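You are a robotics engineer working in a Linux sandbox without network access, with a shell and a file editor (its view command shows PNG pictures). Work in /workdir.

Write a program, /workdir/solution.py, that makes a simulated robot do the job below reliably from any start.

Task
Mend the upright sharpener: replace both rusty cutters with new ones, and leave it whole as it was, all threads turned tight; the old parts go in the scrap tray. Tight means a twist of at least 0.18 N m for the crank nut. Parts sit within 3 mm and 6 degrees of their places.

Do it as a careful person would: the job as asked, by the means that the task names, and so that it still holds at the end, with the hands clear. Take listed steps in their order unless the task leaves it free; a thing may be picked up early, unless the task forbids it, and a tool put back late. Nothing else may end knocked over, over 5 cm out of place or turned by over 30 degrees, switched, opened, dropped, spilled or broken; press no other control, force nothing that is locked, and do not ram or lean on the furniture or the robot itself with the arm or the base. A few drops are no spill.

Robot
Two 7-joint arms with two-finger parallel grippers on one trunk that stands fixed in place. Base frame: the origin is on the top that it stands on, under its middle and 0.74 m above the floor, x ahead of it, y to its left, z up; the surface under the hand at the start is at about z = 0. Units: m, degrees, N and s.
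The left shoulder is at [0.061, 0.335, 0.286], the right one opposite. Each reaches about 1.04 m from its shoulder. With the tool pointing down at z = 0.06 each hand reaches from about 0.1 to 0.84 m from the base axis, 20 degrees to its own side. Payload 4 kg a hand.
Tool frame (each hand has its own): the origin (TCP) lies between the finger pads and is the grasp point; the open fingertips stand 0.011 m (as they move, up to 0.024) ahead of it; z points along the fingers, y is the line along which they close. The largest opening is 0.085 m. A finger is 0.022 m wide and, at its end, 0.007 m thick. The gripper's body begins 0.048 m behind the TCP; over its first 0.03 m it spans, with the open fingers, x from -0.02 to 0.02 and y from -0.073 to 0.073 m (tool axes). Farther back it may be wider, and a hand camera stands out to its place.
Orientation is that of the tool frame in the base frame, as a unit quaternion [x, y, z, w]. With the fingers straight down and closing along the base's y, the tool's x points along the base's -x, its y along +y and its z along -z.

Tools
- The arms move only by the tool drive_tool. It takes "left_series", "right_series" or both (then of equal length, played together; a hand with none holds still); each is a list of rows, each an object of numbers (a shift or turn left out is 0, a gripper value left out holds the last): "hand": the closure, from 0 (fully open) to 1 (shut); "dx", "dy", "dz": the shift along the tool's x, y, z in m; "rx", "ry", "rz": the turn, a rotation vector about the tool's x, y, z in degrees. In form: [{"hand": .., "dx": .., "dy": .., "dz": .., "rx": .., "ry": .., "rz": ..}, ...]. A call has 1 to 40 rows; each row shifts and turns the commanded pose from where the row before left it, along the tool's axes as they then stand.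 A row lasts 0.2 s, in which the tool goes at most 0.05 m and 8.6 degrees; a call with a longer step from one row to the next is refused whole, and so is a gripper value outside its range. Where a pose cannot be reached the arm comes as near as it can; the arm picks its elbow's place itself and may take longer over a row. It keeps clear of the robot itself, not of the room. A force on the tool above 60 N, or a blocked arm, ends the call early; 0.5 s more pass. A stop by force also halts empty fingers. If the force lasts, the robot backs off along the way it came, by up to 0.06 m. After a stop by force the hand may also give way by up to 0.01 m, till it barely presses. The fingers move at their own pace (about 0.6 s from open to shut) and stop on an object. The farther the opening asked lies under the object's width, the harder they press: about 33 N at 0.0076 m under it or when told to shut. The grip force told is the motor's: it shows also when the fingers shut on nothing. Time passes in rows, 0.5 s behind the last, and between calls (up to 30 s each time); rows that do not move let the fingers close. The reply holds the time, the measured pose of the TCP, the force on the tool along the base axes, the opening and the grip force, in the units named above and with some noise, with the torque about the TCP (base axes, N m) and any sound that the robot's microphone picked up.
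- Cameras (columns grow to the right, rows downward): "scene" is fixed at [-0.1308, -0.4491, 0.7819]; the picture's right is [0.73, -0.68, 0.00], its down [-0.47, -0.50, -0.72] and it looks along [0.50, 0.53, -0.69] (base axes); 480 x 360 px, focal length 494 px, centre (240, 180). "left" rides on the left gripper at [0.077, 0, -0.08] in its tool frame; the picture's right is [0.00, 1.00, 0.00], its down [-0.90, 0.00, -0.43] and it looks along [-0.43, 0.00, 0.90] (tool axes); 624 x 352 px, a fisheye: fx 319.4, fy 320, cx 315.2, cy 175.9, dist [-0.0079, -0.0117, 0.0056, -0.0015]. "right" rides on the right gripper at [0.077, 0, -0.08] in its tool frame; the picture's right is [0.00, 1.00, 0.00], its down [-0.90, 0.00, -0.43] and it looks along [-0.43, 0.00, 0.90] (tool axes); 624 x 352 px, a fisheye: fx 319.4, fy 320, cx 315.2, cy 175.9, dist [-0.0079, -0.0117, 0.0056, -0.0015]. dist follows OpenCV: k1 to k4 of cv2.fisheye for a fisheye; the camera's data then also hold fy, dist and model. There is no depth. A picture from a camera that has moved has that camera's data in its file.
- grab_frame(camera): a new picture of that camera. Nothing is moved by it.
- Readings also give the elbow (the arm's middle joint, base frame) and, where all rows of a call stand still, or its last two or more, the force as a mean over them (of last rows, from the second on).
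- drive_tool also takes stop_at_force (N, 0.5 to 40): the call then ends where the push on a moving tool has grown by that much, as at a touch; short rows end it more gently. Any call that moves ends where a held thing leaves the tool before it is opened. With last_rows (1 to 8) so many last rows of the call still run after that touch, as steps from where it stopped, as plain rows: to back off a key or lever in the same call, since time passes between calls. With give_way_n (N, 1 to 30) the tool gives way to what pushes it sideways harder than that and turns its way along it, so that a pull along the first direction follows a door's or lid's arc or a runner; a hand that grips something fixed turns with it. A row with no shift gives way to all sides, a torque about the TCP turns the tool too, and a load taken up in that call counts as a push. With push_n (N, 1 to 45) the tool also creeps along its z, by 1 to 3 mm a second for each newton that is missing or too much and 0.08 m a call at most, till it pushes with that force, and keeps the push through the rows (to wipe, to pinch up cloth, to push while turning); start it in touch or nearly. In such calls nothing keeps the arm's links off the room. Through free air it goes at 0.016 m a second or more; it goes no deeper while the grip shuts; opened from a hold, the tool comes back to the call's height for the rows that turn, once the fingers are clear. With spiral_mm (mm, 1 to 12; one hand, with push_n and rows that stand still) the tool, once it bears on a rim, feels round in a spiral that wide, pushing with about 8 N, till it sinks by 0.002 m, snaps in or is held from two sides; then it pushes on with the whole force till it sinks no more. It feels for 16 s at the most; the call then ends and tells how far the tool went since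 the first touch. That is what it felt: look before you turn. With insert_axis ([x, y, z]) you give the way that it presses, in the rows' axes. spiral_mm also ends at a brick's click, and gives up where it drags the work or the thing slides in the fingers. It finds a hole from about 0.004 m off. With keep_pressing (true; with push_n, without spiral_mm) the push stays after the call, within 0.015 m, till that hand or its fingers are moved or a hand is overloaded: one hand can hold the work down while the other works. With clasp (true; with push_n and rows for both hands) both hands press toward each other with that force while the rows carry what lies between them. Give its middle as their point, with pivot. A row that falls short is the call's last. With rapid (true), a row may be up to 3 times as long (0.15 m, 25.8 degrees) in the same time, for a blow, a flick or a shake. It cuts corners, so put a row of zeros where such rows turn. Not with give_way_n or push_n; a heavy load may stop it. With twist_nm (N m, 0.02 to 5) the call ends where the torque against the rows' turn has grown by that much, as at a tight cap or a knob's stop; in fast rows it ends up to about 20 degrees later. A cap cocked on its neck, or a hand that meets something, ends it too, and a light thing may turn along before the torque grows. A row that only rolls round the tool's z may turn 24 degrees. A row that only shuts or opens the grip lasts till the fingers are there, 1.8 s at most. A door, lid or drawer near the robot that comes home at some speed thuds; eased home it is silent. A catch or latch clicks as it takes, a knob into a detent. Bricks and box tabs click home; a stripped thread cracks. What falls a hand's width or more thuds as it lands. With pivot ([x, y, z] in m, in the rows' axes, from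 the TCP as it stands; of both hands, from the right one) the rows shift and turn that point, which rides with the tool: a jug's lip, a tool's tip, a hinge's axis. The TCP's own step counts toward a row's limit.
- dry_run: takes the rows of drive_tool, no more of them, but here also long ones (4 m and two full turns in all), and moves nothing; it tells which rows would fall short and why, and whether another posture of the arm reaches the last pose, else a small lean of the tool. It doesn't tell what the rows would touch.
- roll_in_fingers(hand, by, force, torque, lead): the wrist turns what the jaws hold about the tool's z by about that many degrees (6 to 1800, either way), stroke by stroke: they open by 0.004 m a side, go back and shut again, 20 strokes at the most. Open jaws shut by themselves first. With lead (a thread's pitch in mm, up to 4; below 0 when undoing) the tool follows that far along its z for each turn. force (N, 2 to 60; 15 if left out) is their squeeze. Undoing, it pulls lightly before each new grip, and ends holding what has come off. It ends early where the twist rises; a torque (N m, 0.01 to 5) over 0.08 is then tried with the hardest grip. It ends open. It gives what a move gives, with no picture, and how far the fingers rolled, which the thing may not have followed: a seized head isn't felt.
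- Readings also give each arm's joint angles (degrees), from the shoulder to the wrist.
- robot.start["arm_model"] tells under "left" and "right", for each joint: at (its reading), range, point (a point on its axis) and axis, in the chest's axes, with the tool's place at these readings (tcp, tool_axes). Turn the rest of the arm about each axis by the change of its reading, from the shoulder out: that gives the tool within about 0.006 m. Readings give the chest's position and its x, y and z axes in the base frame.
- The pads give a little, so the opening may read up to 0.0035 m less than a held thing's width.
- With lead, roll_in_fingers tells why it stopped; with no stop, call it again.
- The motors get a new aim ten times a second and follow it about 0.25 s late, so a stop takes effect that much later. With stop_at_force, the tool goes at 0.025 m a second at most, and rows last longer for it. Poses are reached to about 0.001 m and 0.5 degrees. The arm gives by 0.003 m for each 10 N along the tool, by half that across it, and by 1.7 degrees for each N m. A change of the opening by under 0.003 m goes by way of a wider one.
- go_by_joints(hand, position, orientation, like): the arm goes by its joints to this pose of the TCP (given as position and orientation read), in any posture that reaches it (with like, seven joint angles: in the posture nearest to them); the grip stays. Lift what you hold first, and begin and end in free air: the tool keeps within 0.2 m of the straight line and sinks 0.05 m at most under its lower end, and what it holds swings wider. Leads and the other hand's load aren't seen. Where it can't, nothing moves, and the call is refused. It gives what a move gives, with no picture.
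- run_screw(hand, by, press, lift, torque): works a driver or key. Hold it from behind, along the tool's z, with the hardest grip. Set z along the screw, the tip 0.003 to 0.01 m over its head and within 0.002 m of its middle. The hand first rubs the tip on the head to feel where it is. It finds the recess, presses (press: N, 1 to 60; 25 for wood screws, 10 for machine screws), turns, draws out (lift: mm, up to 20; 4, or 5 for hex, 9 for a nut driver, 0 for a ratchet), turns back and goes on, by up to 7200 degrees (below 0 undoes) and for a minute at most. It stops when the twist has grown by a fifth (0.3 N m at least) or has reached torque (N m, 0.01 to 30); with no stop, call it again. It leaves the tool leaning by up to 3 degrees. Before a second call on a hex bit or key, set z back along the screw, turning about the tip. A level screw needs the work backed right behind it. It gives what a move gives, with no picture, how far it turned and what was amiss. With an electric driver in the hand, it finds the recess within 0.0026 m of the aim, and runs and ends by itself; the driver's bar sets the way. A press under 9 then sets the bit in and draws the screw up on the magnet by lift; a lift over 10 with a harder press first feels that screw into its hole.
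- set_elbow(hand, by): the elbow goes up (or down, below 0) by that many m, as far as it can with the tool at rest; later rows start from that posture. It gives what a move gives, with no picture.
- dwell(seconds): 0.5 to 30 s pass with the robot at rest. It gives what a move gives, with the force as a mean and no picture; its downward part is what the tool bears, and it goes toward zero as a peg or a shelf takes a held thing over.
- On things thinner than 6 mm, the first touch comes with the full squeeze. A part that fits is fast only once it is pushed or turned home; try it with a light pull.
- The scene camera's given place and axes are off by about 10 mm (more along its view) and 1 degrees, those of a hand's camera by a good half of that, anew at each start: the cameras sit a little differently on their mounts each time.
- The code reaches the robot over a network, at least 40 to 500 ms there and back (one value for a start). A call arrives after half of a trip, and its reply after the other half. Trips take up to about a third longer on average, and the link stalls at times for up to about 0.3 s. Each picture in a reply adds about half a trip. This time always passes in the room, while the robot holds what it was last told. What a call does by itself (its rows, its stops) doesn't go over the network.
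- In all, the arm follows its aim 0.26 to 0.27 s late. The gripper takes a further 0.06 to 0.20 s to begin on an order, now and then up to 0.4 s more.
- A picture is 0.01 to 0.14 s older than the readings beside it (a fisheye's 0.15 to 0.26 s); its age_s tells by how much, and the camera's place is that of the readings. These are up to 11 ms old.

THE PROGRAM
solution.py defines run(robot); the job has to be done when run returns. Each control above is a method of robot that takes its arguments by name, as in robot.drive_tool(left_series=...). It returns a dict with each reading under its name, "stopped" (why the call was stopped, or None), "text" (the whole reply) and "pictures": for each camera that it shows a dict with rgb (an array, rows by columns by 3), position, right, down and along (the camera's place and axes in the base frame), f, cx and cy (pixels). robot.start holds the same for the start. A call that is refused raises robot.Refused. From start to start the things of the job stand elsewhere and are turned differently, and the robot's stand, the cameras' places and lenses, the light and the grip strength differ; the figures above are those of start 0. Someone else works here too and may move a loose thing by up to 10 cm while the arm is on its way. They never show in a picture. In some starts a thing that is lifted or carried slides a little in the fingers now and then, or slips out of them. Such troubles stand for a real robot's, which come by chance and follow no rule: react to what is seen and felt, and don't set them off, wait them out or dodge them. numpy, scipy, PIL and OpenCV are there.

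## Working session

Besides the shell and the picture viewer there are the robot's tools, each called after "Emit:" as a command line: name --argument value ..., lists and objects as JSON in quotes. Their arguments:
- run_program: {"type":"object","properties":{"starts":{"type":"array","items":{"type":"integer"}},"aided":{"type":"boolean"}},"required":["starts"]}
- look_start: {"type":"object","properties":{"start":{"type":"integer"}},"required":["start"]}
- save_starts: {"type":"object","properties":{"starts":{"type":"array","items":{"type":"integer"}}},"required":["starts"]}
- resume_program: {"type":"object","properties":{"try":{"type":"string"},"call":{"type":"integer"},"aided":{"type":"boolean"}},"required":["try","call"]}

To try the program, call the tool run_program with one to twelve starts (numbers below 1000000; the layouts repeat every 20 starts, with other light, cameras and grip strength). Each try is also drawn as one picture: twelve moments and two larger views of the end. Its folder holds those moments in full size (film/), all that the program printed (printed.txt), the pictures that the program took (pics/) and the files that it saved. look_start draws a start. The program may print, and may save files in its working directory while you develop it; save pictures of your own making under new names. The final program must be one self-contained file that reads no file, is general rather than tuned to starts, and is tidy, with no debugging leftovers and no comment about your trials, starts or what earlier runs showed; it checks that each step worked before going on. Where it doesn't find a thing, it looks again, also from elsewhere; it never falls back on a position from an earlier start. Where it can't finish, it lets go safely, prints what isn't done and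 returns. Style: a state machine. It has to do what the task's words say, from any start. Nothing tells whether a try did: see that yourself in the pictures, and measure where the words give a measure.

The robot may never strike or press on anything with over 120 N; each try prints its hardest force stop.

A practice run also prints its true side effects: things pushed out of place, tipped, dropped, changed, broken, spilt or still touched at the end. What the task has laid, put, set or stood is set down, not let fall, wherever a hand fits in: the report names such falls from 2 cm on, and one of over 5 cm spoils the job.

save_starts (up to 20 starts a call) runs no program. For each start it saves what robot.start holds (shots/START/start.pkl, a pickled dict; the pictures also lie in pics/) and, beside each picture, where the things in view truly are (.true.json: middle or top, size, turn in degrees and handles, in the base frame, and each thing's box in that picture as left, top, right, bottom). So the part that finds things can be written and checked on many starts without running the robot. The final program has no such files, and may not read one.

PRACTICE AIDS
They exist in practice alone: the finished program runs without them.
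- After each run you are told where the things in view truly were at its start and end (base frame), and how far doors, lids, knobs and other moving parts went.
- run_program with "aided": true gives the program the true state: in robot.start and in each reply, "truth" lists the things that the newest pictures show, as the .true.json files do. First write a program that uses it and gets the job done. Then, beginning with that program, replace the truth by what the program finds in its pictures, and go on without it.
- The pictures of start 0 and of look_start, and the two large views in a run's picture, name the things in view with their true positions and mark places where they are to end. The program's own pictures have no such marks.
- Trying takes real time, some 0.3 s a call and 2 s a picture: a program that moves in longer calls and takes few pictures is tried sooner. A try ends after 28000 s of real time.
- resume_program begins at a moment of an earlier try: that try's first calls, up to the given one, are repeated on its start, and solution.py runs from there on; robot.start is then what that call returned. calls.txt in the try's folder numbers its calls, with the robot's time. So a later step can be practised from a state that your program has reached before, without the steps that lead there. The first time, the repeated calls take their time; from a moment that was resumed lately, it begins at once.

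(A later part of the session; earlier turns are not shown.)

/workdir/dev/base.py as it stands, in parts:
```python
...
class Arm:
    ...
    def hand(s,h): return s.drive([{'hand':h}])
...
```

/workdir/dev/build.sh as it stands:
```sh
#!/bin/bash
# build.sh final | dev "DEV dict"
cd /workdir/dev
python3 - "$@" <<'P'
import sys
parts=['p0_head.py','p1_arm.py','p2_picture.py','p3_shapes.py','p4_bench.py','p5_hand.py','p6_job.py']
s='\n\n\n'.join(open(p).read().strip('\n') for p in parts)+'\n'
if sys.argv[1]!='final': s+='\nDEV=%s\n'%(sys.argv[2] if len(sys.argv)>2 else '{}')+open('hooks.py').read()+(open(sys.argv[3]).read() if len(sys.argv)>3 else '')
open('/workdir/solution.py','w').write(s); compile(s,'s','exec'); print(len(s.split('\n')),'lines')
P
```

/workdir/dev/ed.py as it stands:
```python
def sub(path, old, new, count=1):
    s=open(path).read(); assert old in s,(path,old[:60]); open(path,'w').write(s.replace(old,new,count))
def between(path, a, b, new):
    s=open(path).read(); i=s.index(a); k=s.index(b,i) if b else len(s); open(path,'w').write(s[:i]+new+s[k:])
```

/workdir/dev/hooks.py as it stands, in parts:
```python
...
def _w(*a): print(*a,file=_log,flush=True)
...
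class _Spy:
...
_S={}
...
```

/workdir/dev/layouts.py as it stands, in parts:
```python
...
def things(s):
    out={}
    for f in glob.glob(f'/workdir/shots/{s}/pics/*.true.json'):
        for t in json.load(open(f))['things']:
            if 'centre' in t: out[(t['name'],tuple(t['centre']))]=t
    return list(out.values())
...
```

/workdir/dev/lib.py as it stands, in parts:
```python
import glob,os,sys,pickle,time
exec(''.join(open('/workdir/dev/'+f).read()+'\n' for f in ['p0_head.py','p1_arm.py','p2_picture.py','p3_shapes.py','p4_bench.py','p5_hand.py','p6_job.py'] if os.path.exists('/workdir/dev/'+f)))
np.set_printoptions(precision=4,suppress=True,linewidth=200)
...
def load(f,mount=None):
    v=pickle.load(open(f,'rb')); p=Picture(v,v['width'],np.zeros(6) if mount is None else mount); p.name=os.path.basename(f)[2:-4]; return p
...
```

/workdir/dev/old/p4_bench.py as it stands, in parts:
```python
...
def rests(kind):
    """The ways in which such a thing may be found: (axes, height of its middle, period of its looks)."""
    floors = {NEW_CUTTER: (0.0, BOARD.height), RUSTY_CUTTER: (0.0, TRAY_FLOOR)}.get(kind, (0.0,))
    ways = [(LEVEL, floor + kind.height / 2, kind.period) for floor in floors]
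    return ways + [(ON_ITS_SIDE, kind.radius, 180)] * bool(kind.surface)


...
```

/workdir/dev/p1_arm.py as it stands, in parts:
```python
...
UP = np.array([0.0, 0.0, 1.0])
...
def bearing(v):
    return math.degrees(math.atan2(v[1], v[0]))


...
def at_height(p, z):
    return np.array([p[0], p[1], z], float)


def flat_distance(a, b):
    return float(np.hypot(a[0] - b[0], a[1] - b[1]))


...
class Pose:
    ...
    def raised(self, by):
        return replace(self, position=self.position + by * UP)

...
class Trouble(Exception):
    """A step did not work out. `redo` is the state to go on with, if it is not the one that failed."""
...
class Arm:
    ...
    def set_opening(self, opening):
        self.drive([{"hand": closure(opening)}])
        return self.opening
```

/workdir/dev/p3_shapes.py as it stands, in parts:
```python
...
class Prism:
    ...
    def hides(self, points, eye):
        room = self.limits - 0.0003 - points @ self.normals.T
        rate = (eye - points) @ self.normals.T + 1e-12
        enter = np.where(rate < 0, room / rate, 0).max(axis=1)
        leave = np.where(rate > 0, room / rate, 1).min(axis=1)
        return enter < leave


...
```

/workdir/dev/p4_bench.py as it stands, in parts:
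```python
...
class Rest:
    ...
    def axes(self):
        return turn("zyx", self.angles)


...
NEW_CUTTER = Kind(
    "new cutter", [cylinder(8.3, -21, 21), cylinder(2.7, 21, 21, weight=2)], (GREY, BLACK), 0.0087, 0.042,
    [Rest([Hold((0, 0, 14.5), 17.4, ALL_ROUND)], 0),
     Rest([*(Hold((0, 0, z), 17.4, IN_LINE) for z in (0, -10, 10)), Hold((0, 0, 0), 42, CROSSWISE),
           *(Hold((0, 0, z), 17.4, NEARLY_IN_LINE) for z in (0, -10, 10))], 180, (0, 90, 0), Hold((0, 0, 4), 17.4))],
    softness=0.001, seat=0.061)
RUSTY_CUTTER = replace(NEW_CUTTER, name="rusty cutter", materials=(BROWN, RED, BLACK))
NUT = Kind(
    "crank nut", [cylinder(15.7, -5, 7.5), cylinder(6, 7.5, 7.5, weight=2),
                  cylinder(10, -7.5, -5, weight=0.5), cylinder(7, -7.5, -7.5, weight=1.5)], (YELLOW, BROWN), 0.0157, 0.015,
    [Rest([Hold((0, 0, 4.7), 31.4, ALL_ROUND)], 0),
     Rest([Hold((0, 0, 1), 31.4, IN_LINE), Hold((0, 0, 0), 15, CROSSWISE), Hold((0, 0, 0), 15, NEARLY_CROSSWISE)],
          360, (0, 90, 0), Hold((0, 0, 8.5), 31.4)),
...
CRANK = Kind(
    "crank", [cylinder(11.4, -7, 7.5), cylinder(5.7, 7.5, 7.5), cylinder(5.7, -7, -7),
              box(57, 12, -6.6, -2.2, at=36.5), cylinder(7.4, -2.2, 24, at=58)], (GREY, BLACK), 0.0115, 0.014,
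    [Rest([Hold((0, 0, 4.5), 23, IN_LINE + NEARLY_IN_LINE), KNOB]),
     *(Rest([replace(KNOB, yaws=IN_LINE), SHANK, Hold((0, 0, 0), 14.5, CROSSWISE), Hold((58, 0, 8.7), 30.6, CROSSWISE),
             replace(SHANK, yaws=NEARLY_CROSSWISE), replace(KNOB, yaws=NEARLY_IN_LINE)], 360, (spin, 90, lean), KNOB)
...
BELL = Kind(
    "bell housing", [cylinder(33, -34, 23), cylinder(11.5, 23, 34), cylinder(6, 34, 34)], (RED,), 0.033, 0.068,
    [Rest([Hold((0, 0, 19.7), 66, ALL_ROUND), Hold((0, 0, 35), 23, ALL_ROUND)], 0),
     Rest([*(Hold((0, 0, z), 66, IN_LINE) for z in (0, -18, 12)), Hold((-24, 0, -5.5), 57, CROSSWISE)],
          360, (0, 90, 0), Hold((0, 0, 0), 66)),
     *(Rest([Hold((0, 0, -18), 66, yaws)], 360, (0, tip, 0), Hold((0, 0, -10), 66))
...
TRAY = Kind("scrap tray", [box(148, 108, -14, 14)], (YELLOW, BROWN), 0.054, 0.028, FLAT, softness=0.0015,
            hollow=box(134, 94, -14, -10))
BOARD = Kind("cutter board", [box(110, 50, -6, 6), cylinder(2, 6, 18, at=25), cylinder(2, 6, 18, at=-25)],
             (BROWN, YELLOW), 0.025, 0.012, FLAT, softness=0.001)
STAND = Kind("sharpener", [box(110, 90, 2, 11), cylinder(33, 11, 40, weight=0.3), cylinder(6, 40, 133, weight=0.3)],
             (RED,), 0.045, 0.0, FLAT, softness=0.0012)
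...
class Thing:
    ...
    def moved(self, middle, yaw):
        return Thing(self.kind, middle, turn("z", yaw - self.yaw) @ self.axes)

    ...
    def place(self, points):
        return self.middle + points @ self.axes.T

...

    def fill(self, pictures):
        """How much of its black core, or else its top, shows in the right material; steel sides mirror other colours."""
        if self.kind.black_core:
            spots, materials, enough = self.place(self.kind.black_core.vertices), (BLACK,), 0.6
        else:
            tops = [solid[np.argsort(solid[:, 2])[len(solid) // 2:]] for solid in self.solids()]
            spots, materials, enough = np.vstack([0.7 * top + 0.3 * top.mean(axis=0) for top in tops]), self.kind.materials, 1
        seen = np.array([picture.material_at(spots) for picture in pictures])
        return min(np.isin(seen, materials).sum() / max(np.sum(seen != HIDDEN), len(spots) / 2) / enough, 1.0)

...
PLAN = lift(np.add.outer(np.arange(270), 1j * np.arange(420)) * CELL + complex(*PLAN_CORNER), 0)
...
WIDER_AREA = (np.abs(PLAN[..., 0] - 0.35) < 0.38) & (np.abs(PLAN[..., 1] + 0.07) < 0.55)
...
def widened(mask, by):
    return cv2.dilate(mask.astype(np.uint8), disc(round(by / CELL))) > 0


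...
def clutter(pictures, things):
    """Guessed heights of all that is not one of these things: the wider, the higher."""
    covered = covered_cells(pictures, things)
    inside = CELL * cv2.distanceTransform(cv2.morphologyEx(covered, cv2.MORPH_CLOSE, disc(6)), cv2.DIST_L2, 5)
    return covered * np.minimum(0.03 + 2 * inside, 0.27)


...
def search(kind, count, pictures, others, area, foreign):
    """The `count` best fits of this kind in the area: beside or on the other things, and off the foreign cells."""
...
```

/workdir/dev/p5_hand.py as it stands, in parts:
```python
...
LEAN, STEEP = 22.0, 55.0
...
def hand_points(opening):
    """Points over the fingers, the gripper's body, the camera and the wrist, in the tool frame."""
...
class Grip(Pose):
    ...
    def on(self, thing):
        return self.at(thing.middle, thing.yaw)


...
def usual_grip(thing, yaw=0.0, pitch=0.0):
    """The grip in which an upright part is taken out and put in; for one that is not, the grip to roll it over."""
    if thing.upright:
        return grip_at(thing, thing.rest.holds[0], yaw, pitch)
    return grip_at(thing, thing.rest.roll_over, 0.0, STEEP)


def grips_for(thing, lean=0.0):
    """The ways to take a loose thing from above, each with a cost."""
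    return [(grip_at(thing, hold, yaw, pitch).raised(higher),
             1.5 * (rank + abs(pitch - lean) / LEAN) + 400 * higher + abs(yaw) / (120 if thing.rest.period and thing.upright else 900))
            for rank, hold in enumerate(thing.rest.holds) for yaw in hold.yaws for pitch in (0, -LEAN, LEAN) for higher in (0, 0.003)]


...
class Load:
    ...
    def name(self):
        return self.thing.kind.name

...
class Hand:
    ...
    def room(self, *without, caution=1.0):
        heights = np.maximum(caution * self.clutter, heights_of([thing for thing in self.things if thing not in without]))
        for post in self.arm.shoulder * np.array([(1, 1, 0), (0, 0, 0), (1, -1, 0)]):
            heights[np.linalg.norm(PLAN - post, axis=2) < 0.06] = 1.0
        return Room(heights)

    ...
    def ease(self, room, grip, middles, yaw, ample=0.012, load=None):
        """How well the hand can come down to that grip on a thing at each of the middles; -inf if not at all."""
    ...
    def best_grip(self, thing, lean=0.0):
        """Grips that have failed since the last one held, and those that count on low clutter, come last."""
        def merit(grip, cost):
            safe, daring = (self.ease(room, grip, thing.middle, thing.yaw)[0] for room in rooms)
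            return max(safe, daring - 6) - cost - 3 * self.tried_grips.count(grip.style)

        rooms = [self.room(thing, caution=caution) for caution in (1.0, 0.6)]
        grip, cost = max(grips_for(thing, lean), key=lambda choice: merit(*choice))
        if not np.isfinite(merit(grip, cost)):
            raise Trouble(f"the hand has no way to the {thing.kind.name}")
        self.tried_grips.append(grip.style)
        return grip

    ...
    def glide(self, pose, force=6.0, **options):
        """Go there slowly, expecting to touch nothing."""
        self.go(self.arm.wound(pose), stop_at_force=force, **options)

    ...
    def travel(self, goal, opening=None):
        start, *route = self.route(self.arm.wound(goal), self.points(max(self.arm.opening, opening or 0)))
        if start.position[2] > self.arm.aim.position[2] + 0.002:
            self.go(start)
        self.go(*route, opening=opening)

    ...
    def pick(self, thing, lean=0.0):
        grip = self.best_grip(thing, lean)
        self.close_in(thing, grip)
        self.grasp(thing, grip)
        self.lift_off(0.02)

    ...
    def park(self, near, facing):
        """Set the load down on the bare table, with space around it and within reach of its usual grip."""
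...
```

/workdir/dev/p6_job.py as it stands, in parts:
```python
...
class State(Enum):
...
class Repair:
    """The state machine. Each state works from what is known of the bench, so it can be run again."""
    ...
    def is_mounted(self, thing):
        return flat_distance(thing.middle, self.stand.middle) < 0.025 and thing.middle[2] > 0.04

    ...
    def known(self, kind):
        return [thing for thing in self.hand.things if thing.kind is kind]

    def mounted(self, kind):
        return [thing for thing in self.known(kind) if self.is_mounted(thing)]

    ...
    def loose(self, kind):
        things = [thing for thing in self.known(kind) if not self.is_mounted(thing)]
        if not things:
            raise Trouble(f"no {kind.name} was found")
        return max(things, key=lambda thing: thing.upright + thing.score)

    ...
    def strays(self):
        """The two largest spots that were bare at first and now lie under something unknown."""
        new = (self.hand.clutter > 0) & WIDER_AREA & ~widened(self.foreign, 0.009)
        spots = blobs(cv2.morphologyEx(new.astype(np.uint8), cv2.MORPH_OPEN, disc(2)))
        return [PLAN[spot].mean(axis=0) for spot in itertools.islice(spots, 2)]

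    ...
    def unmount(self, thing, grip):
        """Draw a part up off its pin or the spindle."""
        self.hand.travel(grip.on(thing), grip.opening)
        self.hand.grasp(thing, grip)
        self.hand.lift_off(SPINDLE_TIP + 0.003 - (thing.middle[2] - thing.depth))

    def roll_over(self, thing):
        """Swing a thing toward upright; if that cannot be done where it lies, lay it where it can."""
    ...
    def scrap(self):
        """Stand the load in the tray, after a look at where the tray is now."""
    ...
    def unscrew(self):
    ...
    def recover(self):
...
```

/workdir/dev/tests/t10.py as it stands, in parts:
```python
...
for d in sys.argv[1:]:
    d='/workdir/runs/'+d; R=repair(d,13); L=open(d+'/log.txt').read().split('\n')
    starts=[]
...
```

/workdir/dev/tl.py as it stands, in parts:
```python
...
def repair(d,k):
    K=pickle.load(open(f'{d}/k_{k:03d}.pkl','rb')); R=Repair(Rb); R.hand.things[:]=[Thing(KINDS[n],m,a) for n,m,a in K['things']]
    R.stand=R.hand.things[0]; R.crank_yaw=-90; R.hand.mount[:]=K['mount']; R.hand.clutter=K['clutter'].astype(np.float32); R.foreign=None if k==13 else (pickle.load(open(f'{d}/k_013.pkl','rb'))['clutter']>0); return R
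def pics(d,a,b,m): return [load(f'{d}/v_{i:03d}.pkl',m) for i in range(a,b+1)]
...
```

```bash
cd /workdir/dev && python3 - <<'E'
exec(open('/workdir/dev/ed.py').read())
sub('p6_job.py','''        """The two largest spots that were bare at first and now lie under something unknown."""
        new = (self.hand.clutter > 0) & WIDER_AREA & ~widened(self.foreign, 0.009)
''','''        """The two largest spots round the sharpener that were bare at first and now lie under something unknown."""
        new = (self.hand.clutter > 0) & ~widened(self.foreign, 0.009) & (np.linalg.norm(PLAN - self.stand.middle, axis=2) < 0.4)
''')
E
cat > /tmp/t34.py <<'E'
exec(open('/workdir/dev/tl.py').read())
def fouls(thing, grip):
    """Whether the open fingers would meet the thing itself on their way down."""
    pose = grip.on(thing)
    points = (pose.position + hand_points(grip.opening) @ pose.axes.T - thing.middle) @ thing.axes
    return any(prism.hides(points, thing.axes[2] * 100).any() for prism in thing.kind.solids)
for K in (NEW_CUTTER,NUT,CRANK,BELL):
    for i,r in enumerate(K.rests):
        t=Thing(K,np.zeros(3),r.axes); t.middle=t.depth*UP
        G=grips_for(t); bad=[(g.yaw,g.pitch,round(g.width*1000)) for g,c in G if fouls(t,g)]
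        print(K.name,i,len(G),len(bad),sorted(set(bad))[:14], fouls(t,usual_grip(t)))
for run,k in (('028_start11',44),('028_start8',27)):
    d='/workdir/runs/'+run; R=repair(d,k); P=pics(d,k-12,k,R.hand.mount); R.hand.things[:]=[t for t in R.hand.things if t.kind is not CRANK]
    t=search(CRANK,1,P,R.hand.things,WIDER_AREA,R.foreign)[0]; R.hand.things.append(t); R.hand.clutter=clutter(P,R.hand.things); print(run,CRANK.rests.index(t.rest),t.yaw,t.axes[2])
    for _ in range(5):
        g=R.hand.best_grip(t); print('  ',g,fouls(t,g))
E
python3 /tmp/t34.py
```

```text
new cutter 0 144 0 [] False
new cutter 1 120 0 [] False
crank nut 0 144 0 [] False
crank nut 1 48 0 [] False
crank nut 2 144 0 [] False
crank 0 180 0 [] False
crank 1 96 10 [(-20, -22.0, 15), (-20, 0, 15), (-20, 22.0, 15), (160, -22.0, 15), (160, 0, 15), (160, 22.0, 15)] False
crank 2 96 10 [(-160, -22.0, 15), (-160, 0, 15), (-160, 22.0, 15), (20, -22.0, 15), (20, 0, 15), (20, 22.0, 15)] False
crank 3 84 0 [] False
bell housing 0 288 0 [] False
bell housing 1 48 0 [] False
bell housing 2 36 0 [] False
bell housing 3 144 0 [] False
028_start11 1 -146.40688693779194 [ 0.0966  0.8173 -0.5681]
   Grip(position=array([0.0154, 0.0576, 0.0122]), yaw=0, pitch=0, width=0.015) False
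   Grip(position=array([0.0154, 0.0576, 0.0122]), yaw=180, pitch=0, width=0.015) False
   Grip(position=array([-0.0016,  0.0308,  0.0235]), yaw=90, pitch=0, width=0.0044) False
   Grip(position=array([0.0099, 0.0576, 0.0144]), yaw=0, pitch=-22.0, width=0.015) True
   Grip(position=array([-0.0016,  0.0308,  0.0235]), yaw=-90, pitch=0, width=0.0044) False
028_start8 2 141.2522398162946 [-0.512  -0.8528 -0.1033]
   Grip(position=array([ 0.0054, -0.0497, -0.011 ]), yaw=0, pitch=-22.0, width=0.015) True
   Grip(position=array([ 0.0054, -0.0497, -0.011 ]), yaw=0, pitch=-22.0, width=0.015) True
   Grip(position=array([-0.    , -0.0055,  0.0136]), yaw=90, pitch=-22.0, width=0.0145) False
   Grip(position=array([-0.006 , -0.0322, -0.0015]), yaw=90, pitch=-22.0, width=0.0044) False
   Grip(position=array([ 0.0054, -0.0497, -0.011 ]), yaw=0, pitch=-22.0, width=0.015) True
```

```bash
cd /workdir/dev && python3 - <<'E'
exec(open('/workdir/dev/ed.py').read())
sub('p4_bench.py','''    def fill(self''','''    def covers(self, points):
        """Whether any of the points lies in it or under it."""
        return any(prism.hides((points - self.middle) @ self.axes, self.axes[2] * 100).any() for prism in self.kind.solids)

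    def fill(self''')
sub('p5_hand.py','''        """Grips that have failed since the last one held, and those that count on low clutter, come last."""
        def merit(grip, cost):
            safe, daring = (self.ease(room, grip, thing.middle, thing.yaw)[0] for room in rooms)
            return max(safe, daring - 6) - cost - 3 * self.tried_grips.count(grip.style)
''','''        """Grips that have just failed, that may graze the thing itself or that count on low clutter come last."""
        def merit(grip, cost):
            safe, daring = (self.ease(room, grip, thing.middle, thing.yaw)[0] for room in rooms)
            pose = grip.on(thing)
            grazes = thing.covers(pose.position + hand_points(grip.opening) @ pose.axes.T)
            return max(safe, daring - 6) - cost - 3 * self.tried_grips.count(grip.style) - 5 * grazes
''')
E
cat > x4.py <<'E'

# practice: let parts fall on or against the flat things, then find and fetch them
def run(robot):
    spy=_Spy(robot); R=Repair(spy); _S.update(spy=spy,repair=R); t0=time.time(); H=R.hand
    key=int(1e4*abs(robot.start['right_position'][0])); rng=np.random.default_rng(key+DEV.get('seed',0))
    def step(f,label=None,fell=None):
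        notes=[]; c=spy.last['clock']; n0=spy.n; found=''
        for k in range(DEV.get('attempts',5)):
            try:
                if k or fell:
                    R.interrupted=State.FIT_NUT; R.recover()
                    if fell and not found: found=' '.join('(%.2f,%.2f,%.3f) r%d %.2f'%(*t.middle,t.kind.rests.index(t.rest),t.score) for t in H.things if t.kind is fell and not R.is_mounted(t))
                f(); ok=True; break
            except (Trouble,robot.Refused) as e: notes.append(str(e)[4:50]); R.troubles+=1; ok=False
        if label or notes: print('ok' if ok else 'FAILED',label,'#%d'%n0,'%.0fs'%(spy.last['clock']-c),found,list(dict.fromkeys(notes)) or '')
        if not ok: raise StopIteration
    def take(kind):
        for _ in range(8):
            t=R.loose(kind) if kind is not RUSTY_CUTTER else min((t for t in R.known(kind) if not R.is_mounted(t)),key=R.is_scrapped)
            if not t.upright and kind is not RUSTY_CUTTER: R.roll_over(t); continue
            H.pick(t,-LEAN*(kind is RUSTY_CUTTER)); return
        raise Trouble('the rolling does not end')
    def drop(kind,host):
        h=R.known(host)[0]; size={TRAY:(0.06,0.04),BOARD:(0.055,0.025),STAND:(0.058,0.05)}[host]
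        for _ in range(200):
            spot=h.place(np.r_[rng.uniform(-1,1,2)*size,0]); yaw=rng.uniform(-180,180)
            if host is STAND and flat_distance(spot,h.middle)<0.038+kind.radius: continue
            site=H.load.thing.moved(at_height(spot,H.load.thing.depth+0.035),yaw)
            if H.ease(H.room(),H.load.grip,site.middle,yaw,load=H.load)[0]>2: break
        else: return False
        pose=H.load.grip.on(site); H.travel(pose); H.glide(pose); _w('PRACTICE DROP',kind.name); g,H.load=H.load.grip,None
        R.arm.set_opening(g.opening); H.glide(R.arm.aim.raised(0.04)); return True
    def game(kind,hosts):
        for host in hosts:
            if rng.random()<DEV.get('share',1) and drop(kind,host): step(lambda:take(kind),kind.name+' on '+host.name.split()[-1],kind)
    def off(kind):
        for t in R.mounted(kind)[:1]: R.unmount(t,usual_grip(t) if kind is not RUSTY_CUTTER else usual_grip(t,bearing(R.stand.middle-t.middle)-t.yaw,-LEAN))
        if not H.load: take(kind)
    try:
        step(R.find_sharpener); step(lambda:R.unscrew() if R.mounted(NUT) else take(NUT))
        todo=DEV['plans'][key%len(DEV['plans'])]; K={'t':TRAY,'b':BOARD,'s':STAND}
        for i,kind in enumerate((NUT,CRANK,BELL,RUSTY_CUTTER,NEW_CUTTER)):
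            if not any(todo[i:]): break
            if i: step(lambda:off(kind))
            game(kind,[K[c] for c in todo[i]]); step(lambda:(R.scrap() if kind is RUSTY_CUTTER else R.park()) if H.load else 0)
    except StopIteration: pass
    except Exception: _w(traceback.format_exc()); print(traceback.format_exc()[-600:])
    print('clock %.0f real %.0f'%(spy.last['clock'],time.time()-t0))
E
python3 - <<'E'
import pickle
for s in range(20):
    st=pickle.load(open(f'/workdir/shots/{s}/start.pkl','rb')); print(s,int(1e4*abs(st['right_position'][0]))%4,end='; ')
E
./build.sh dev "dict(save=1,seed=1,plans=[('tbst','','','',''),('','tbst','','',''),('t','','tb','s',''),('','','','bs','tsb')])" x4.py
```

```text
0 0; 1 2; 2 2; 3 0; 4 2; 5 2; 6 2; 7 2; 8 1; 9 0; 10 3; 11 1; 12 3; 13 0; 14 0; 15 0; 16 1; 17 0; 18 2; 19 2; 1806 lines
```

Emit:
run_program --starts '[3,13,8,16,4,7,10,12]' --aided true

```text
start 3: the program ran to its end; ended at 1191 s after 497 calls; force stops 0; side effects: us scrap was pushed out of place; us nut is still touched; us scrap is still touched; picture: runs/029_start3/film.png
truly, at the start (base frame, m): new cutter middle [0.306, 0.215, 0.021], turned -146.0 degrees; new cutter middle [0.236, 0.189, 0.021], turned -109.0 degrees; bell housing middle [0.33, -0.07, 0.068], turned -90.0 degrees; crank middle [0.33, -0.097, 0.118], turned -90.0 degrees; crank nut middle [0.33, -0.07, 0.123], turned -90.0 degrees; scrap tray top [0.27, -0.315, 0.004], turned -90.0 degrees; cutter board middle [0.27, 0.1, 0.012], turned -90.0 degrees; leaflet middle [0.606, -0.006, 0.133], turned -90.0 degrees; scrap tray middle [0.27, -0.315, 0.015], turned -90.0 degrees; eraser plug middle [0.389, 0.273, 0.019], turned -90.0 degrees; eraser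 plug middle [0.347, 0.273, 0.019], turned -90.0 degrees; eraser plug middle [0.305, 0.273, 0.019], turned -90.0 degrees; eraser plug middle [0.263, 0.273, 0.019], turned -90.0 degrees; ferrule middle [0.389, 0.317, 0.017], turned -90.0 degrees; ferrule middle [0.347, 0.317, 0.017], turned -90.0 degrees; tip board middle [0.305, 0.295, 0.006], turned -90.0 degrees
truly, at the end (base frame, m): new cutter middle [0.306, 0.215, 0.021], turned -146.0 degrees; new cutter middle [0.236, 0.189, 0.021], turned -109.0 degrees; bell housing middle [0.33, -0.07, 0.068], turned -90.0 degrees; crank middle [0.329, -0.098, 0.116], turned -91.0 degrees; crank nut middle [0.42, -0.213, 0.122], turned 30.0 degrees; scrap tray top [0.374, -0.163, 0.125], turned 166.0 degrees; scrap tray middle [0.373, -0.166, 0.136], turned 166.0 degrees; leaflet middle [0.606, -0.006, 0.133], turned -90.0 degrees; jumbo pencil middle [0.389, 0.74, 0.077], turned -40.0 degrees; jumbo pencil middle [0.347, 0.74, 0.077], turned -90.0 degrees; leaflet middle [0.589, 0.52, 0.133], turned -90.0 degrees; jumbo pencil middle [0.305, 0.74, 0.077], turned 10.0 degrees; jumbo pencil middle [0.263, 0.74, 0.077], turned -15.0 degrees; jumbo pencil middle [0.221, 0.74, 0.077], turned -65.0 degrees; cutter board middle [0.27, 0.1, 0.012], turned -90.0 degrees; jumbo pencil block middle [0.305, 0.74, 0.016], turned -90.0 degrees
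ok crank nut on tray #97 275s (0.28,-0.30,0.012) r2 0.53 
ok crank nut on board #220 134s (0.26,0.08,0.019) r0 0.72 
ok crank nut on sharpener #291 128s (0.42,0.04,0.007) r0 0.59 
ok crank nut on tray #363 257s (0.30,-0.26,0.011) r0 0.60 ['fingers did not close on the crank nut']
FAILED None #482 58s  ['thing is in the way of the crank nut']
clock 1191 real 1497

start 13: the program ran to its end; ended at 968 s after 437 calls; force stops 0; side effects: none; picture: runs/029_start13/film.png
truly, at the start (base frame, m): new cutter middle [0.193, 0.155, 0.021], turned -136.0 degrees; new cutter middle [0.309, 0.266, 0.021], turned 154.0 degrees; bell housing middle [0.33, -0.02, 0.068], turned -90.0 degrees; crank middle [0.33, -0.047, 0.118], turned -90.0 degrees; crank nut middle [0.33, -0.02, 0.123], turned -90.0 degrees; scrap tray top [0.27, -0.265, 0.004], turned -90.0 degrees; leaflet middle [0.561, -0.004, 0.133], turned -75.0 degrees; eraser plug middle [0.389, 0.323, 0.019], turned -90.0 degrees; eraser plug middle [0.347, 0.323, 0.019], turned -90.0 degrees; cutter board middle [0.27, 0.15, 0.012], turned -90.0 degrees; eraser plug middle [0.305, 0.323, 0.019], turned -90.0 degrees; ferrule middle [0.389, 0.367, 0.017], turned -90.0 degrees; ferrule middle [0.347, 0.367, 0.017], turned -90.0 degrees; scrap tray middle [0.27, -0.265, 0.015], turned -90.0 degrees; eraser plug middle [0.263, 0.323, 0.019], turned -90.0 degrees; tip board middle [0.305, 0.345, 0.006], turned -90.0 degrees
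truly, at the end (base frame, m): new cutter middle [0.193, 0.155, 0.021], turned -136.0 degrees; new cutter middle [0.309, 0.266, 0.021], turned 154.0 degrees; bell housing middle [0.33, -0.02, 0.068], turned -90.0 degrees; crank middle [0.33, -0.048, 0.117], turned -90.0 degrees; crank nut middle [0.421, -0.204, 0.008], turned 93.0 degrees; scrap tray top [0.27, -0.265, 0.004], turned -90.0 degrees; scrap tray middle [0.27, -0.265, 0.015], turned -90.0 degrees; leaflet middle [0.561, -0.004, 0.133], turned -75.0 degrees; leaflet middle [0.589, 0.57, 0.133], turned -90.0 degrees; jumbo pencil middle [0.389, 0.79, 0.077], turned -40.0 degrees; jumbo pencil middle [0.347, 0.79, 0.077], turned -90.0 degrees; jumbo pencil middle [0.305, 0.79, 0.077], turned 10.0 degrees; jumbo pencil middle [0.263, 0.79, 0.077], turned -15.0 degrees; cutter board middle [0.27, 0.149, 0.012], turned -90.0 degrees; ferrule middle [0.389, 0.367, 0.017], turned -90.0 degrees; ferrule middle [0.347, 0.367, 0.017], turned -90.0 degrees
ok crank nut on tray #95 132s (0.29,-0.25,0.011) r0 0.82 
ok crank nut on board #167 128s (0.26,0.13,0.019) r0 0.50 
ok crank nut on sharpener #238 248s (0.41,-0.02,0.008) r2 0.66 
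ok crank nut on tray #363 129s (0.28,-0.23,0.011) r0 0.80 
clock 968 real 1292

start 8: the program ran to its end; ended at 1445 s after 562 calls; force stops 0; side effects: none; picture: runs/029_start8/film.png
truly, at the start (base frame, m): new cutter middle [0.318, 0.096, 0.021], turned -136.0 degrees; new cutter middle [0.34, -0.273, 0.021], turned 105.0 degrees; bell housing middle [0.33, -0.17, 0.068], turned -90.0 degrees; crank middle [0.33, -0.197, 0.118], turned -90.0 degrees; crank nut middle [0.33, -0.17, 0.123], turned -90.0 degrees; scrap tray top [0.27, -0.415, 0.004], turned -90.0 degrees; leaflet middle [0.512, -0.299, 0.133], turned -92.0 degrees; eraser plug middle [0.389, 0.173, 0.019], turned -90.0 degrees; eraser plug middle [0.347, 0.173, 0.019], turned -90.0 degrees; cutter board middle [0.27, 0.0, 0.012], turned -90.0 degrees; ferrule middle [0.389, 0.217, 0.017], turned -90.0 degrees; scrap tray middle [0.27, -0.415, 0.015], turned -90.0 degrees; eraser plug middle [0.305, 0.173, 0.019], turned -90.0 degrees; ferrule middle [0.347, 0.217, 0.017], turned -90.0 degrees
truly, at the end (base frame, m): new cutter middle [0.318, 0.096, 0.021], turned -136.0 degrees; new cutter middle [0.34, -0.273, 0.021], turned 105.0 degrees; bell housing middle [0.33, -0.17, 0.068], turned -90.0 degrees; crank middle [0.344, -0.548, 0.01], turned -176.0 degrees; crank nut middle [0.384, -0.012, 0.008], turned 105.0 degrees; scrap tray top [0.27, -0.415, 0.004], turned -90.0 degrees; scrap tray middle [0.27, -0.415, 0.015], turned -90.0 degrees; jumbo pencil middle [0.389, 0.64, 0.077], turned -40.0 degrees; jumbo pencil middle [0.347, 0.64, 0.077], turned -90.0 degrees; jumbo pencil middle [0.305, 0.64, 0.077], turned 10.0 degrees; leaflet middle [0.479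, -0.312, 0.133], turned -88.0 degrees; jumbo pencil middle [0.263, 0.64, 0.077], turned -15.0 degrees; jumbo pencil middle [0.221, 0.64, 0.077], turned -65.0 degrees; jumbo pencil block middle [0.305, 0.64, 0.016], turned -90.0 degrees; leaflet middle [0.589, 0.42, 0.133], turned -90.0 degrees
FAILED crank on tray #111 1112s (0.33,-0.46,0.042) r2 0.31 ['hand did not get through (stopped in row 4 (ri', 'hand did not get through (out of reach)']
clock 1445 real 1861

start 16: the program ran to its end; ended at 661 s after 223 calls; force stops 0; side effects: none; picture: runs/029_start16/film.png
truly, at the start (base frame, m): new cutter middle [0.248, -0.038, 0.021], turned -84.0 degrees; new cutter middle [0.274, 0.134, 0.021], turned -17.0 degrees; bell housing middle [0.28, -0.12, 0.068], turned -90.0 degrees; crank middle [0.28, -0.147, 0.118], turned -90.0 degrees; crank nut middle [0.28, -0.12, 0.123], turned -90.0 degrees; scrap tray top [0.22, -0.365, 0.004], turned -90.0 degrees; leaflet middle [0.523, -0.058, 0.133], turned -96.0 degrees; scrap tray middle [0.22, -0.365, 0.015], turned -90.0 degrees; eraser plug middle [0.339, 0.223, 0.019], turned -90.0 degrees; eraser plug middle [0.297, 0.223, 0.019], turned -90.0 degrees; cutter board middle [0.22, 0.05, 0.012], turned -90.0 degrees; ferrule middle [0.339, 0.267, 0.017], turned -90.0 degrees
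truly, at the end (base frame, m): new cutter middle [0.248, -0.038, 0.021], turned -84.0 degrees; new cutter middle [0.274, 0.134, 0.021], turned -17.0 degrees; bell housing middle [0.28, -0.12, 0.068], turned -90.0 degrees; crank middle [0.384, -0.399, 0.016], turned -89.0 degrees; crank nut middle [0.336, 0.013, 0.008], turned 93.0 degrees; scrap tray top [0.22, -0.365, 0.004], turned -90.0 degrees; scrap tray middle [0.22, -0.365, 0.015], turned -90.0 degrees; jumbo pencil middle [0.339, 0.69, 0.077], turned -40.0 degrees; jumbo pencil middle [0.297, 0.69, 0.077], turned -90.0 degrees; leaflet middle [0.539, 0.47, 0.133], turned -90.0 degrees; jumbo pencil middle [0.255, 0.69, 0.077], turned 10.0 degrees; leaflet middle [0.523, -0.058, 0.133], turned -96.0 degrees; jumbo pencil block middle [0.255, 0.69, 0.016], turned -90.0 degrees
ok crank on board #111 272s (0.23,0.06,0.025) r2 0.36 
clock 660 real 968

start 4: the program ran to its end; ended at 874 s after 353 calls; force stops 0; side effects: none; picture: runs/029_start4/film.png
truly, at the start (base frame, m): new cutter middle [0.231, 0.256, 0.021], turned 174.0 degrees; new cutter middle [0.203, -0.006, 0.021], turned 166.0 degrees; bell housing middle [0.33, -0.02, 0.068], turned -90.0 degrees; crank middle [0.33, -0.047, 0.118], turned -90.0 degrees; crank nut middle [0.33, -0.02, 0.123], turned -90.0 degrees; scrap tray top [0.27, -0.265, 0.004], turned -90.0 degrees; leaflet middle [0.533, -0.112, 0.133], turned -74.0 degrees; scrap tray middle [0.27, -0.265, 0.015], turned -90.0 degrees; cutter board middle [0.27, 0.15, 0.012], turned -90.0 degrees; eraser plug middle [0.347, 0.323, 0.019], turned -90.0 degrees; eraser plug middle [0.389, 0.323, 0.019], turned -90.0 degrees; eraser plug middle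 [0.305, 0.323, 0.019], turned -90.0 degrees; eraser plug middle [0.263, 0.323, 0.019], turned -90.0 degrees
truly, at the end (base frame, m): new cutter middle [0.231, 0.256, 0.021], turned 174.0 degrees; new cutter middle [0.203, -0.006, 0.021], turned 166.0 degrees; bell housing middle [0.33, -0.02, 0.068], turned -90.0 degrees; crank middle [0.33, -0.048, 0.117], turned -90.0 degrees; crank nut middle [0.258, -0.216, 0.012], turned 174.0 degrees; scrap tray top [0.27, -0.265, 0.004], turned -90.0 degrees; scrap tray middle [0.27, -0.265, 0.015], turned -90.0 degrees; leaflet middle [0.589, 0.57, 0.133], turned -90.0 degrees; jumbo pencil middle [0.389, 0.79, 0.077], turned -40.0 degrees; jumbo pencil middle [0.347, 0.79, 0.077], turned -90.0 degrees; yellow plug middle [0.13, -0.624, 0.007], turned -90.0 degrees; leaflet middle [0.533, -0.112, 0.133], turned -74.0 degrees; jumbo pencil middle [0.305, 0.79, 0.077], turned 10.0 degrees; jumbo pencil middle [0.263, 0.79, 0.077], turned -15.0 degrees; jumbo pencil middle [0.221, 0.79, 0.077], turned -65.0 degrees; ferrule middle [0.389, 0.367, 0.017], turned -90.0 degrees
FAILED crank nut on tray #98 590s  ['rank nut was found']
clock 874 real 1193

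start 7: the program ran to its end; ended at 1190 s after 539 calls; force stops 0; side effects: none; picture: runs/029_start7/film.png
truly, at the start (base frame, m): new cutter middle [0.162, 0.013, 0.021], turned 47.0 degrees; new cutter middle [0.184, -0.101, 0.021], turned 41.0 degrees; bell housing middle [0.28, -0.07, 0.068], turned -90.0 degrees; crank middle [0.28, -0.097, 0.118], turned -90.0 degrees; crank nut middle [0.28, -0.07, 0.123], turned -90.0 degrees; scrap tray top [0.22, -0.315, 0.004], turned -90.0 degrees; leaflet middle [0.504, -0.106, 0.133], turned -83.0 degrees; scrap tray middle [0.22, -0.315, 0.015], turned -90.0 degrees
truly, at the end (base frame, m): new cutter middle [0.162, 0.013, 0.021], turned 47.0 degrees; new cutter middle [0.184, -0.101, 0.021], turned 41.0 degrees; bell housing middle [0.399, -0.416, 0.034], turned -110.0 degrees; crank middle [0.121, 0.092, 0.016], turned -89.0 degrees; crank nut middle [0.323, 0.132, 0.008], turned 76.0 degrees; rusty cutter middle [0.28, -0.053, 0.061], turned -90.0 degrees; rusty cutter middle [0.387, -0.038, 0.009], turned 5.0 degrees; scrap tray top [0.22, -0.315, 0.004], turned -90.0 degrees; leaflet middle [0.504, -0.106, 0.133], turned -83.0 degrees; scrap tray middle [0.22, -0.315, 0.015], turned -90.0 degrees; cutter board middle [0.22, 0.1, 0.012], turned -90.0 degrees; leaflet middle [0.539, 0.52, 0.133], turned -90.0 degrees; eraser plug middle [0.297, 0.273, 0.019], turned -90.0 degrees; eraser plug middle [0.339, 0.273, 0.019], turned -90.0 degrees; eraser plug middle [0.255, 0.273, 0.019], turned -90.0 degrees; eraser plug middle [0.213, 0.273, 0.019], turned -90.0 degrees
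ok bell housing on board #124 282s (0.22,0.12,0.034) r3 0.71 
FAILED rusty cutter on sharpener #281 463s (0.39,-0.04,0.008) r1 0.74 ['hand has no way to the rusty cutter']
clock 1190 real 1692

start 10: the program ran to its end; ended at 1174 s after 517 calls; force stops 0; side effects: none; picture: runs/029_start10/film.png
truly, at the start (base frame, m): new cutter middle [0.384, 0.143, 0.021], turned -11.0 degrees; new cutter middle [0.422, 0.026, 0.021], turned -13.0 degrees; bell housing middle [0.33, 0.08, 0.068], turned -90.0 degrees; crank middle [0.33, 0.053, 0.118], turned -90.0 degrees; crank nut middle [0.33, 0.08, 0.123], turned -90.0 degrees; scrap tray top [0.27, -0.165, 0.004], turned -90.0 degrees; cutter board middle [0.27, 0.25, 0.012], turned -90.0 degrees; eraser plug middle [0.389, 0.423, 0.019], turned -90.0 degrees; eraser plug middle [0.347, 0.423, 0.019], turned -90.0 degrees; eraser plug middle [0.305, 0.423, 0.019], turned -90.0 degrees; eraser plug middle [0.263, 0.423, 0.019], turned -90.0 degrees; ferrule middle [0.389, 0.467, 0.017], turned -90.0 degrees; ferrule middle [0.347, 0.467, 0.017], turned -90.0 degrees; tip board middle [0.305, 0.445, 0.006], turned -90.0 degrees; ferrule middle [0.305, 0.467, 0.017], turned -90.0 degrees; eraser plug middle [0.221, 0.423, 0.019], turned -90.0 degrees
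truly, at the end (base frame, m): new cutter middle [0.253, -0.023, 0.021], turned 132.0 degrees; new cutter middle [0.32, 0.134, 0.031], turned -82.0 degrees; bell housing middle [0.396, -0.06, 0.034], turned -89.0 degrees; crank middle [0.181, 0.118, 0.016], turned -90.0 degrees; crank nut middle [0.204, 0.038, 0.008], turned 75.0 degrees; rusty cutter middle [0.33, 0.097, 0.061], turned -90.0 degrees; rusty cutter middle [0.297, -0.124, 0.013], turned 37.0 degrees; scrap tray top [0.271, -0.164, 0.004], turned -91.0 degrees; scrap tray middle [0.271, -0.164, 0.015], turned -91.0 degrees; cutter board middle [0.27, 0.25, 0.012], turned -90.0 degrees; leaflet middle [0.588, -0.021, 0.133], turned -91.0 degrees; leaflet middle [0.589, 0.67, 0.133], turned -90.0 degrees; ferrule middle [0.389, 0.467, 0.017], turned -90.0 degrees; ferrule middle [0.347, 0.467, 0.017], turned -90.0 degrees; ferrule middle [0.305, 0.467, 0.017], turned -90.0 degrees; eraser plug middle [0.389, 0.423, 0.019], turned -90.0 degrees
ok rusty cutter on board #136 130s (0.29,0.23,0.033) r0 0.74 
ok rusty cutter on sharpener #208 137s (0.33,-0.01,0.008) r1 0.79 
ok new cutter on tray #301 128s (0.38,0.14,0.021) r0 0.59 (0.29,-0.17,0.025) r0 0.68 
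ok new cutter on sharpener #372 128s (0.38,0.14,0.021) r0 0.67 (0.32,0.13,0.033) r0 0.58 
ok new cutter on board #443 134s (0.32,0.13,0.033) r0 0.47 (0.25,0.24,0.033) r0 0.64 
clock 1174 real 1457

start 12: the program ran to its end; ended at 1099 s after 515 calls; force stops 0; side effects: none; picture: runs/029_start12/film.png
truly, at the start (base frame, m): new cutter middle [0.325, 0.099, 0.021], turned 21.0 degrees; new cutter middle [0.332, 0.145, 0.021], turned -29.0 degrees; bell housing middle [0.33, 0.03, 0.068], turned -90.0 degrees; crank middle [0.33, 0.003, 0.118], turned -90.0 degrees; crank nut middle [0.33, 0.03, 0.123], turned -90.0 degrees; scrap tray top [0.27, -0.215, 0.004], turned -90.0 degrees; leaflet middle [0.498, 0.06, 0.133], turned -92.0 degrees; scrap tray middle [0.27, -0.215, 0.015], turned -90.0 degrees; cutter board middle [0.27, 0.2, 0.012], turned -90.0 degrees
truly, at the end (base frame, m): new cutter middle [0.396, -0.277, 0.021], turned 120.0 degrees; new cutter middle [0.254, 0.068, 0.009], turned -73.0 degrees; bell housing middle [0.119, 0.144, 0.034], turned -90.0 degrees; crank middle [0.203, -0.051, 0.016], turned -90.0 degrees; crank nut middle [0.203, 0.072, 0.008], turned 76.0 degrees; rusty cutter middle [0.33, 0.047, 0.061], turned -90.0 degrees; rusty cutter middle [0.295, -0.259, 0.025], turned -59.0 degrees; scrap tray top [0.27, -0.215, 0.004], turned -90.0 degrees; scrap tray middle [0.27, -0.215, 0.015], turned -90.0 degrees; leaflet middle [0.589, 0.62, 0.133], turned -90.0 degrees; leaflet middle [0.498, 0.06, 0.133], turned -92.0 degrees; ferrule middle [0.389, 0.417, 0.017], turned -90.0 degrees; ferrule middle [0.347, 0.417, 0.017], turned -90.0 degrees; jumbo pencil middle [0.389, 0.84, 0.077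], turned -40.0 degrees; jumbo pencil middle [0.347, 0.84, 0.077], turned -90.0 degrees; ferrule middle [0.305, 0.417, 0.017], turned -90.0 degrees
ok rusty cutter on board #134 121s (0.29,0.20,0.033) r0 0.76 
ok rusty cutter on sharpener #206 126s (0.35,-0.02,0.033) r0 0.63 
ok new cutter on tray #298 125s (0.32,0.10,0.021) r0 0.49 (0.30,-0.23,0.025) r0 0.64 
ok new cutter on sharpener #369 117s (0.32,0.10,0.021) r0 0.60 (0.25,0.07,0.008) r1 0.57 
ok new cutter on board #440 122s (0.25,0.07,0.008) r1 0.59 (0.29,0.18,0.033) r0 0.60 
clock 1099 real 1412
```

```bash
cd /workdir/dev; ./build.sh final; for s in 3 8 4 7; do ls /workdir/runs/029_start$s/k_* | sed 's#.*/k_##; s/.pkl//' | tr '\n' ' '; echo; done; grep -n -E "TROUBLE in (grasp|close_in|set_down|roll_over|pick)|^> (roll_over|grasp|set_down)|load Grip|^     crank [^n]|fit crank" /workdir/runs/029_start8/log.txt | cut -c1-190 | head -50
```

```text
1698 lines
013 026 030 052 057 072 077 092 097 112 
013 027 035 053 065 080 102 115 130 143 
013 026 039 044 057 070 075 088 093 
013 028 039 062 078 091 104 117 130 
53:     crank [ 0.3295 -0.1705  0.109 ] y-90 r0 1.00 
121:  load Grip(position=array([0.    , 0.    , 0.0179]), yaw=0.0, pitch=0.0, width=0.0314)
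124:> set_down crank nut [ 0.384  -0.012   0.0075] y-90
136:  fit crank nut 0.89 [ 0.3832 -0.0131  0.0075] y-89.9 shift [-0.8 -1.1] err [-0.8 -1.1] 105.0 0
140:> grasp crank [ 0.3295 -0.1705  0.109 ] y-90
144:  load Grip(position=array([0.0013, 0.    , 0.0181]), yaw=0.0, pitch=0.0, width=0.023)
210:     crank [ 0.3274 -0.4607  0.0463] y47 r2 0.28
250:     crank [ 0.3265 -0.4631  0.0422] y47 r2 0.31
251:> roll_over crank [ 0.3265 -0.4631  0.0422] y47 L
256:  fit crank 0.55 [ 0.3271 -0.4628  0.0422] y46.7 shift [0.6 0.3] err [-20.9  10.2] -47.0 96
260:  fit crank 0.58 [ 0.3271 -0.4626  0.0422] y46.7 shift [0.  0.2] err [-20.9  10.4] -47.0 96
261:> grasp crank [ 0.3271 -0.4626  0.0422] y47 L
266:  load Grip(position=array([0.    , 0.0004, 0.0145]), yaw=90, pitch=0, width=0.0145)
269:> set_down crank [ 0.36   -0.54    0.0415] y-90 L
281:  fit crank 0.39 [ 0.3657 -0.5379  0.0114] y-85.9 shift [5.7 2.1] err [21.7 10.1] -176.0 90
282:> roll_over crank [ 0.3657 -0.5379  0.0114] y-86 L
288:  fit crank 0.44 [ 0.37   -0.5379  0.0114] y-85.9 shift [4.3 0. ] err [26.  10.1] -176.0 90
292:  fit crank 0.42 [ 0.3706 -0.5366  0.0114] y-86.2 shift [0.6 1.3] err [26.6 11.4] -176.0 90
295:> grasp crank [ 0.3706 -0.5366  0.0114] y-86 L
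297:! TROUBLE in grasp the hand did not get through (stopped in row 4 (right hand): the force on the tool changed by as much as was asked; the commanded pose now lies on the row's line, as f
298:! TROUBLE in roll_over the hand did not get through (stopped in row 4 (right hand): the force on the tool changed by as much as was asked; the commanded pose now lies on the row's line, 
357:     crank [ 0.3698 -0.5388  0.0103] y-87 r2 0.20
412:     crank [ 0.3696 -0.5379  0.0114] y-86 r2 0.50
413:> roll_over crank [ 0.3696 -0.5379  0.0114] y-86 L
418:  fit crank 0.47 [ 0.3695 -0.5381  0.0114] y-85.8 shift [-0.1 -0.1] err [25.5  9.9] -176.0 90
422:  fit crank 0.51 [ 0.3699 -0.5384  0.0114] y-85.8 shift [ 0.4 -0.3] err [25.9  9.6] -176.0 90
425:> grasp crank [ 0.3699 -0.5384  0.0114] y-86 L
427:! TROUBLE in grasp the hand did not get through (stopped in row 4 (right hand): the force on the tool changed by as much as was asked; the commanded pose now lies on the row's line, as f
428:! TROUBLE in roll_over the hand did not get through (stopped in row 4 (right hand): the force on the tool changed by as much as was asked; the commanded pose now lies on the row's line, 
487:     crank [ 0.3696 -0.538   0.0108] y-86 r2 0.22
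585:     crank [ 0.3697 -0.5383  0.0116] y-87 r2 0.23
647:     crank [ 0.3695 -0.5378  0.0114] y-86 r2 0.49
648:> roll_over crank [ 0.3695 -0.5378  0.0114] y-86 L
653:  fit crank 0.48 [ 0.3699 -0.5381  0.0114] y-85.8 shift [ 0.5 -0.3] err [25.9 10. ] -176.0 90
657:  fit crank 0.41 [ 0.3702 -0.5369  0.0114] y-84.8 shift [0.3 1.2] err [26.2 11.1] -176.0 90
660:> grasp crank [ 0.3702 -0.5369  0.0114] y-85 L
662:! TROUBLE in grasp the hand did not get through (stopped in row 4 (right hand): the force on the tool changed by as much as was asked; the commanded pose now lies on the row's line, as f
663:! TROUBLE in roll_over the hand did not get through (stopped in row 4 (right hand): the force on the tool changed by as much as was asked; the commanded pose now lies on the row's line, 
722:     crank [ 0.37   -0.5383  0.011 ] y-87 r2 0.24
785:     crank [ 0.3695 -0.5379  0.0114] y-86 r2 0.46
786:> roll_over crank [ 0.3695 -0.5379  0.0114] y-86 L
791:  fit crank 0.69 [ 0.3699 -0.5381  0.0114] y-85.8 shift [ 0.4 -0.1] err [25.9  9.9] -176.0 90
795:  fit crank 0.64 [ 0.37   -0.537   0.0114] y-85.1 shift [0.1 1. ] err [26. 11.] -176.0 90
798:> grasp crank [ 0.37   -0.537   0.0114] y-85 L
800:! TROUBLE in grasp the hand did not get through (stopped in row 4 (right hand): the force on the tool changed by as much as was asked; the commanded pose now lies on the row's line, as f
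801:! TROUBLE in roll_over the hand did not get through (stopped in row 4 (right hand): the force on the tool changed by as much as was asked; the commanded pose now lies on the row's line, 
```

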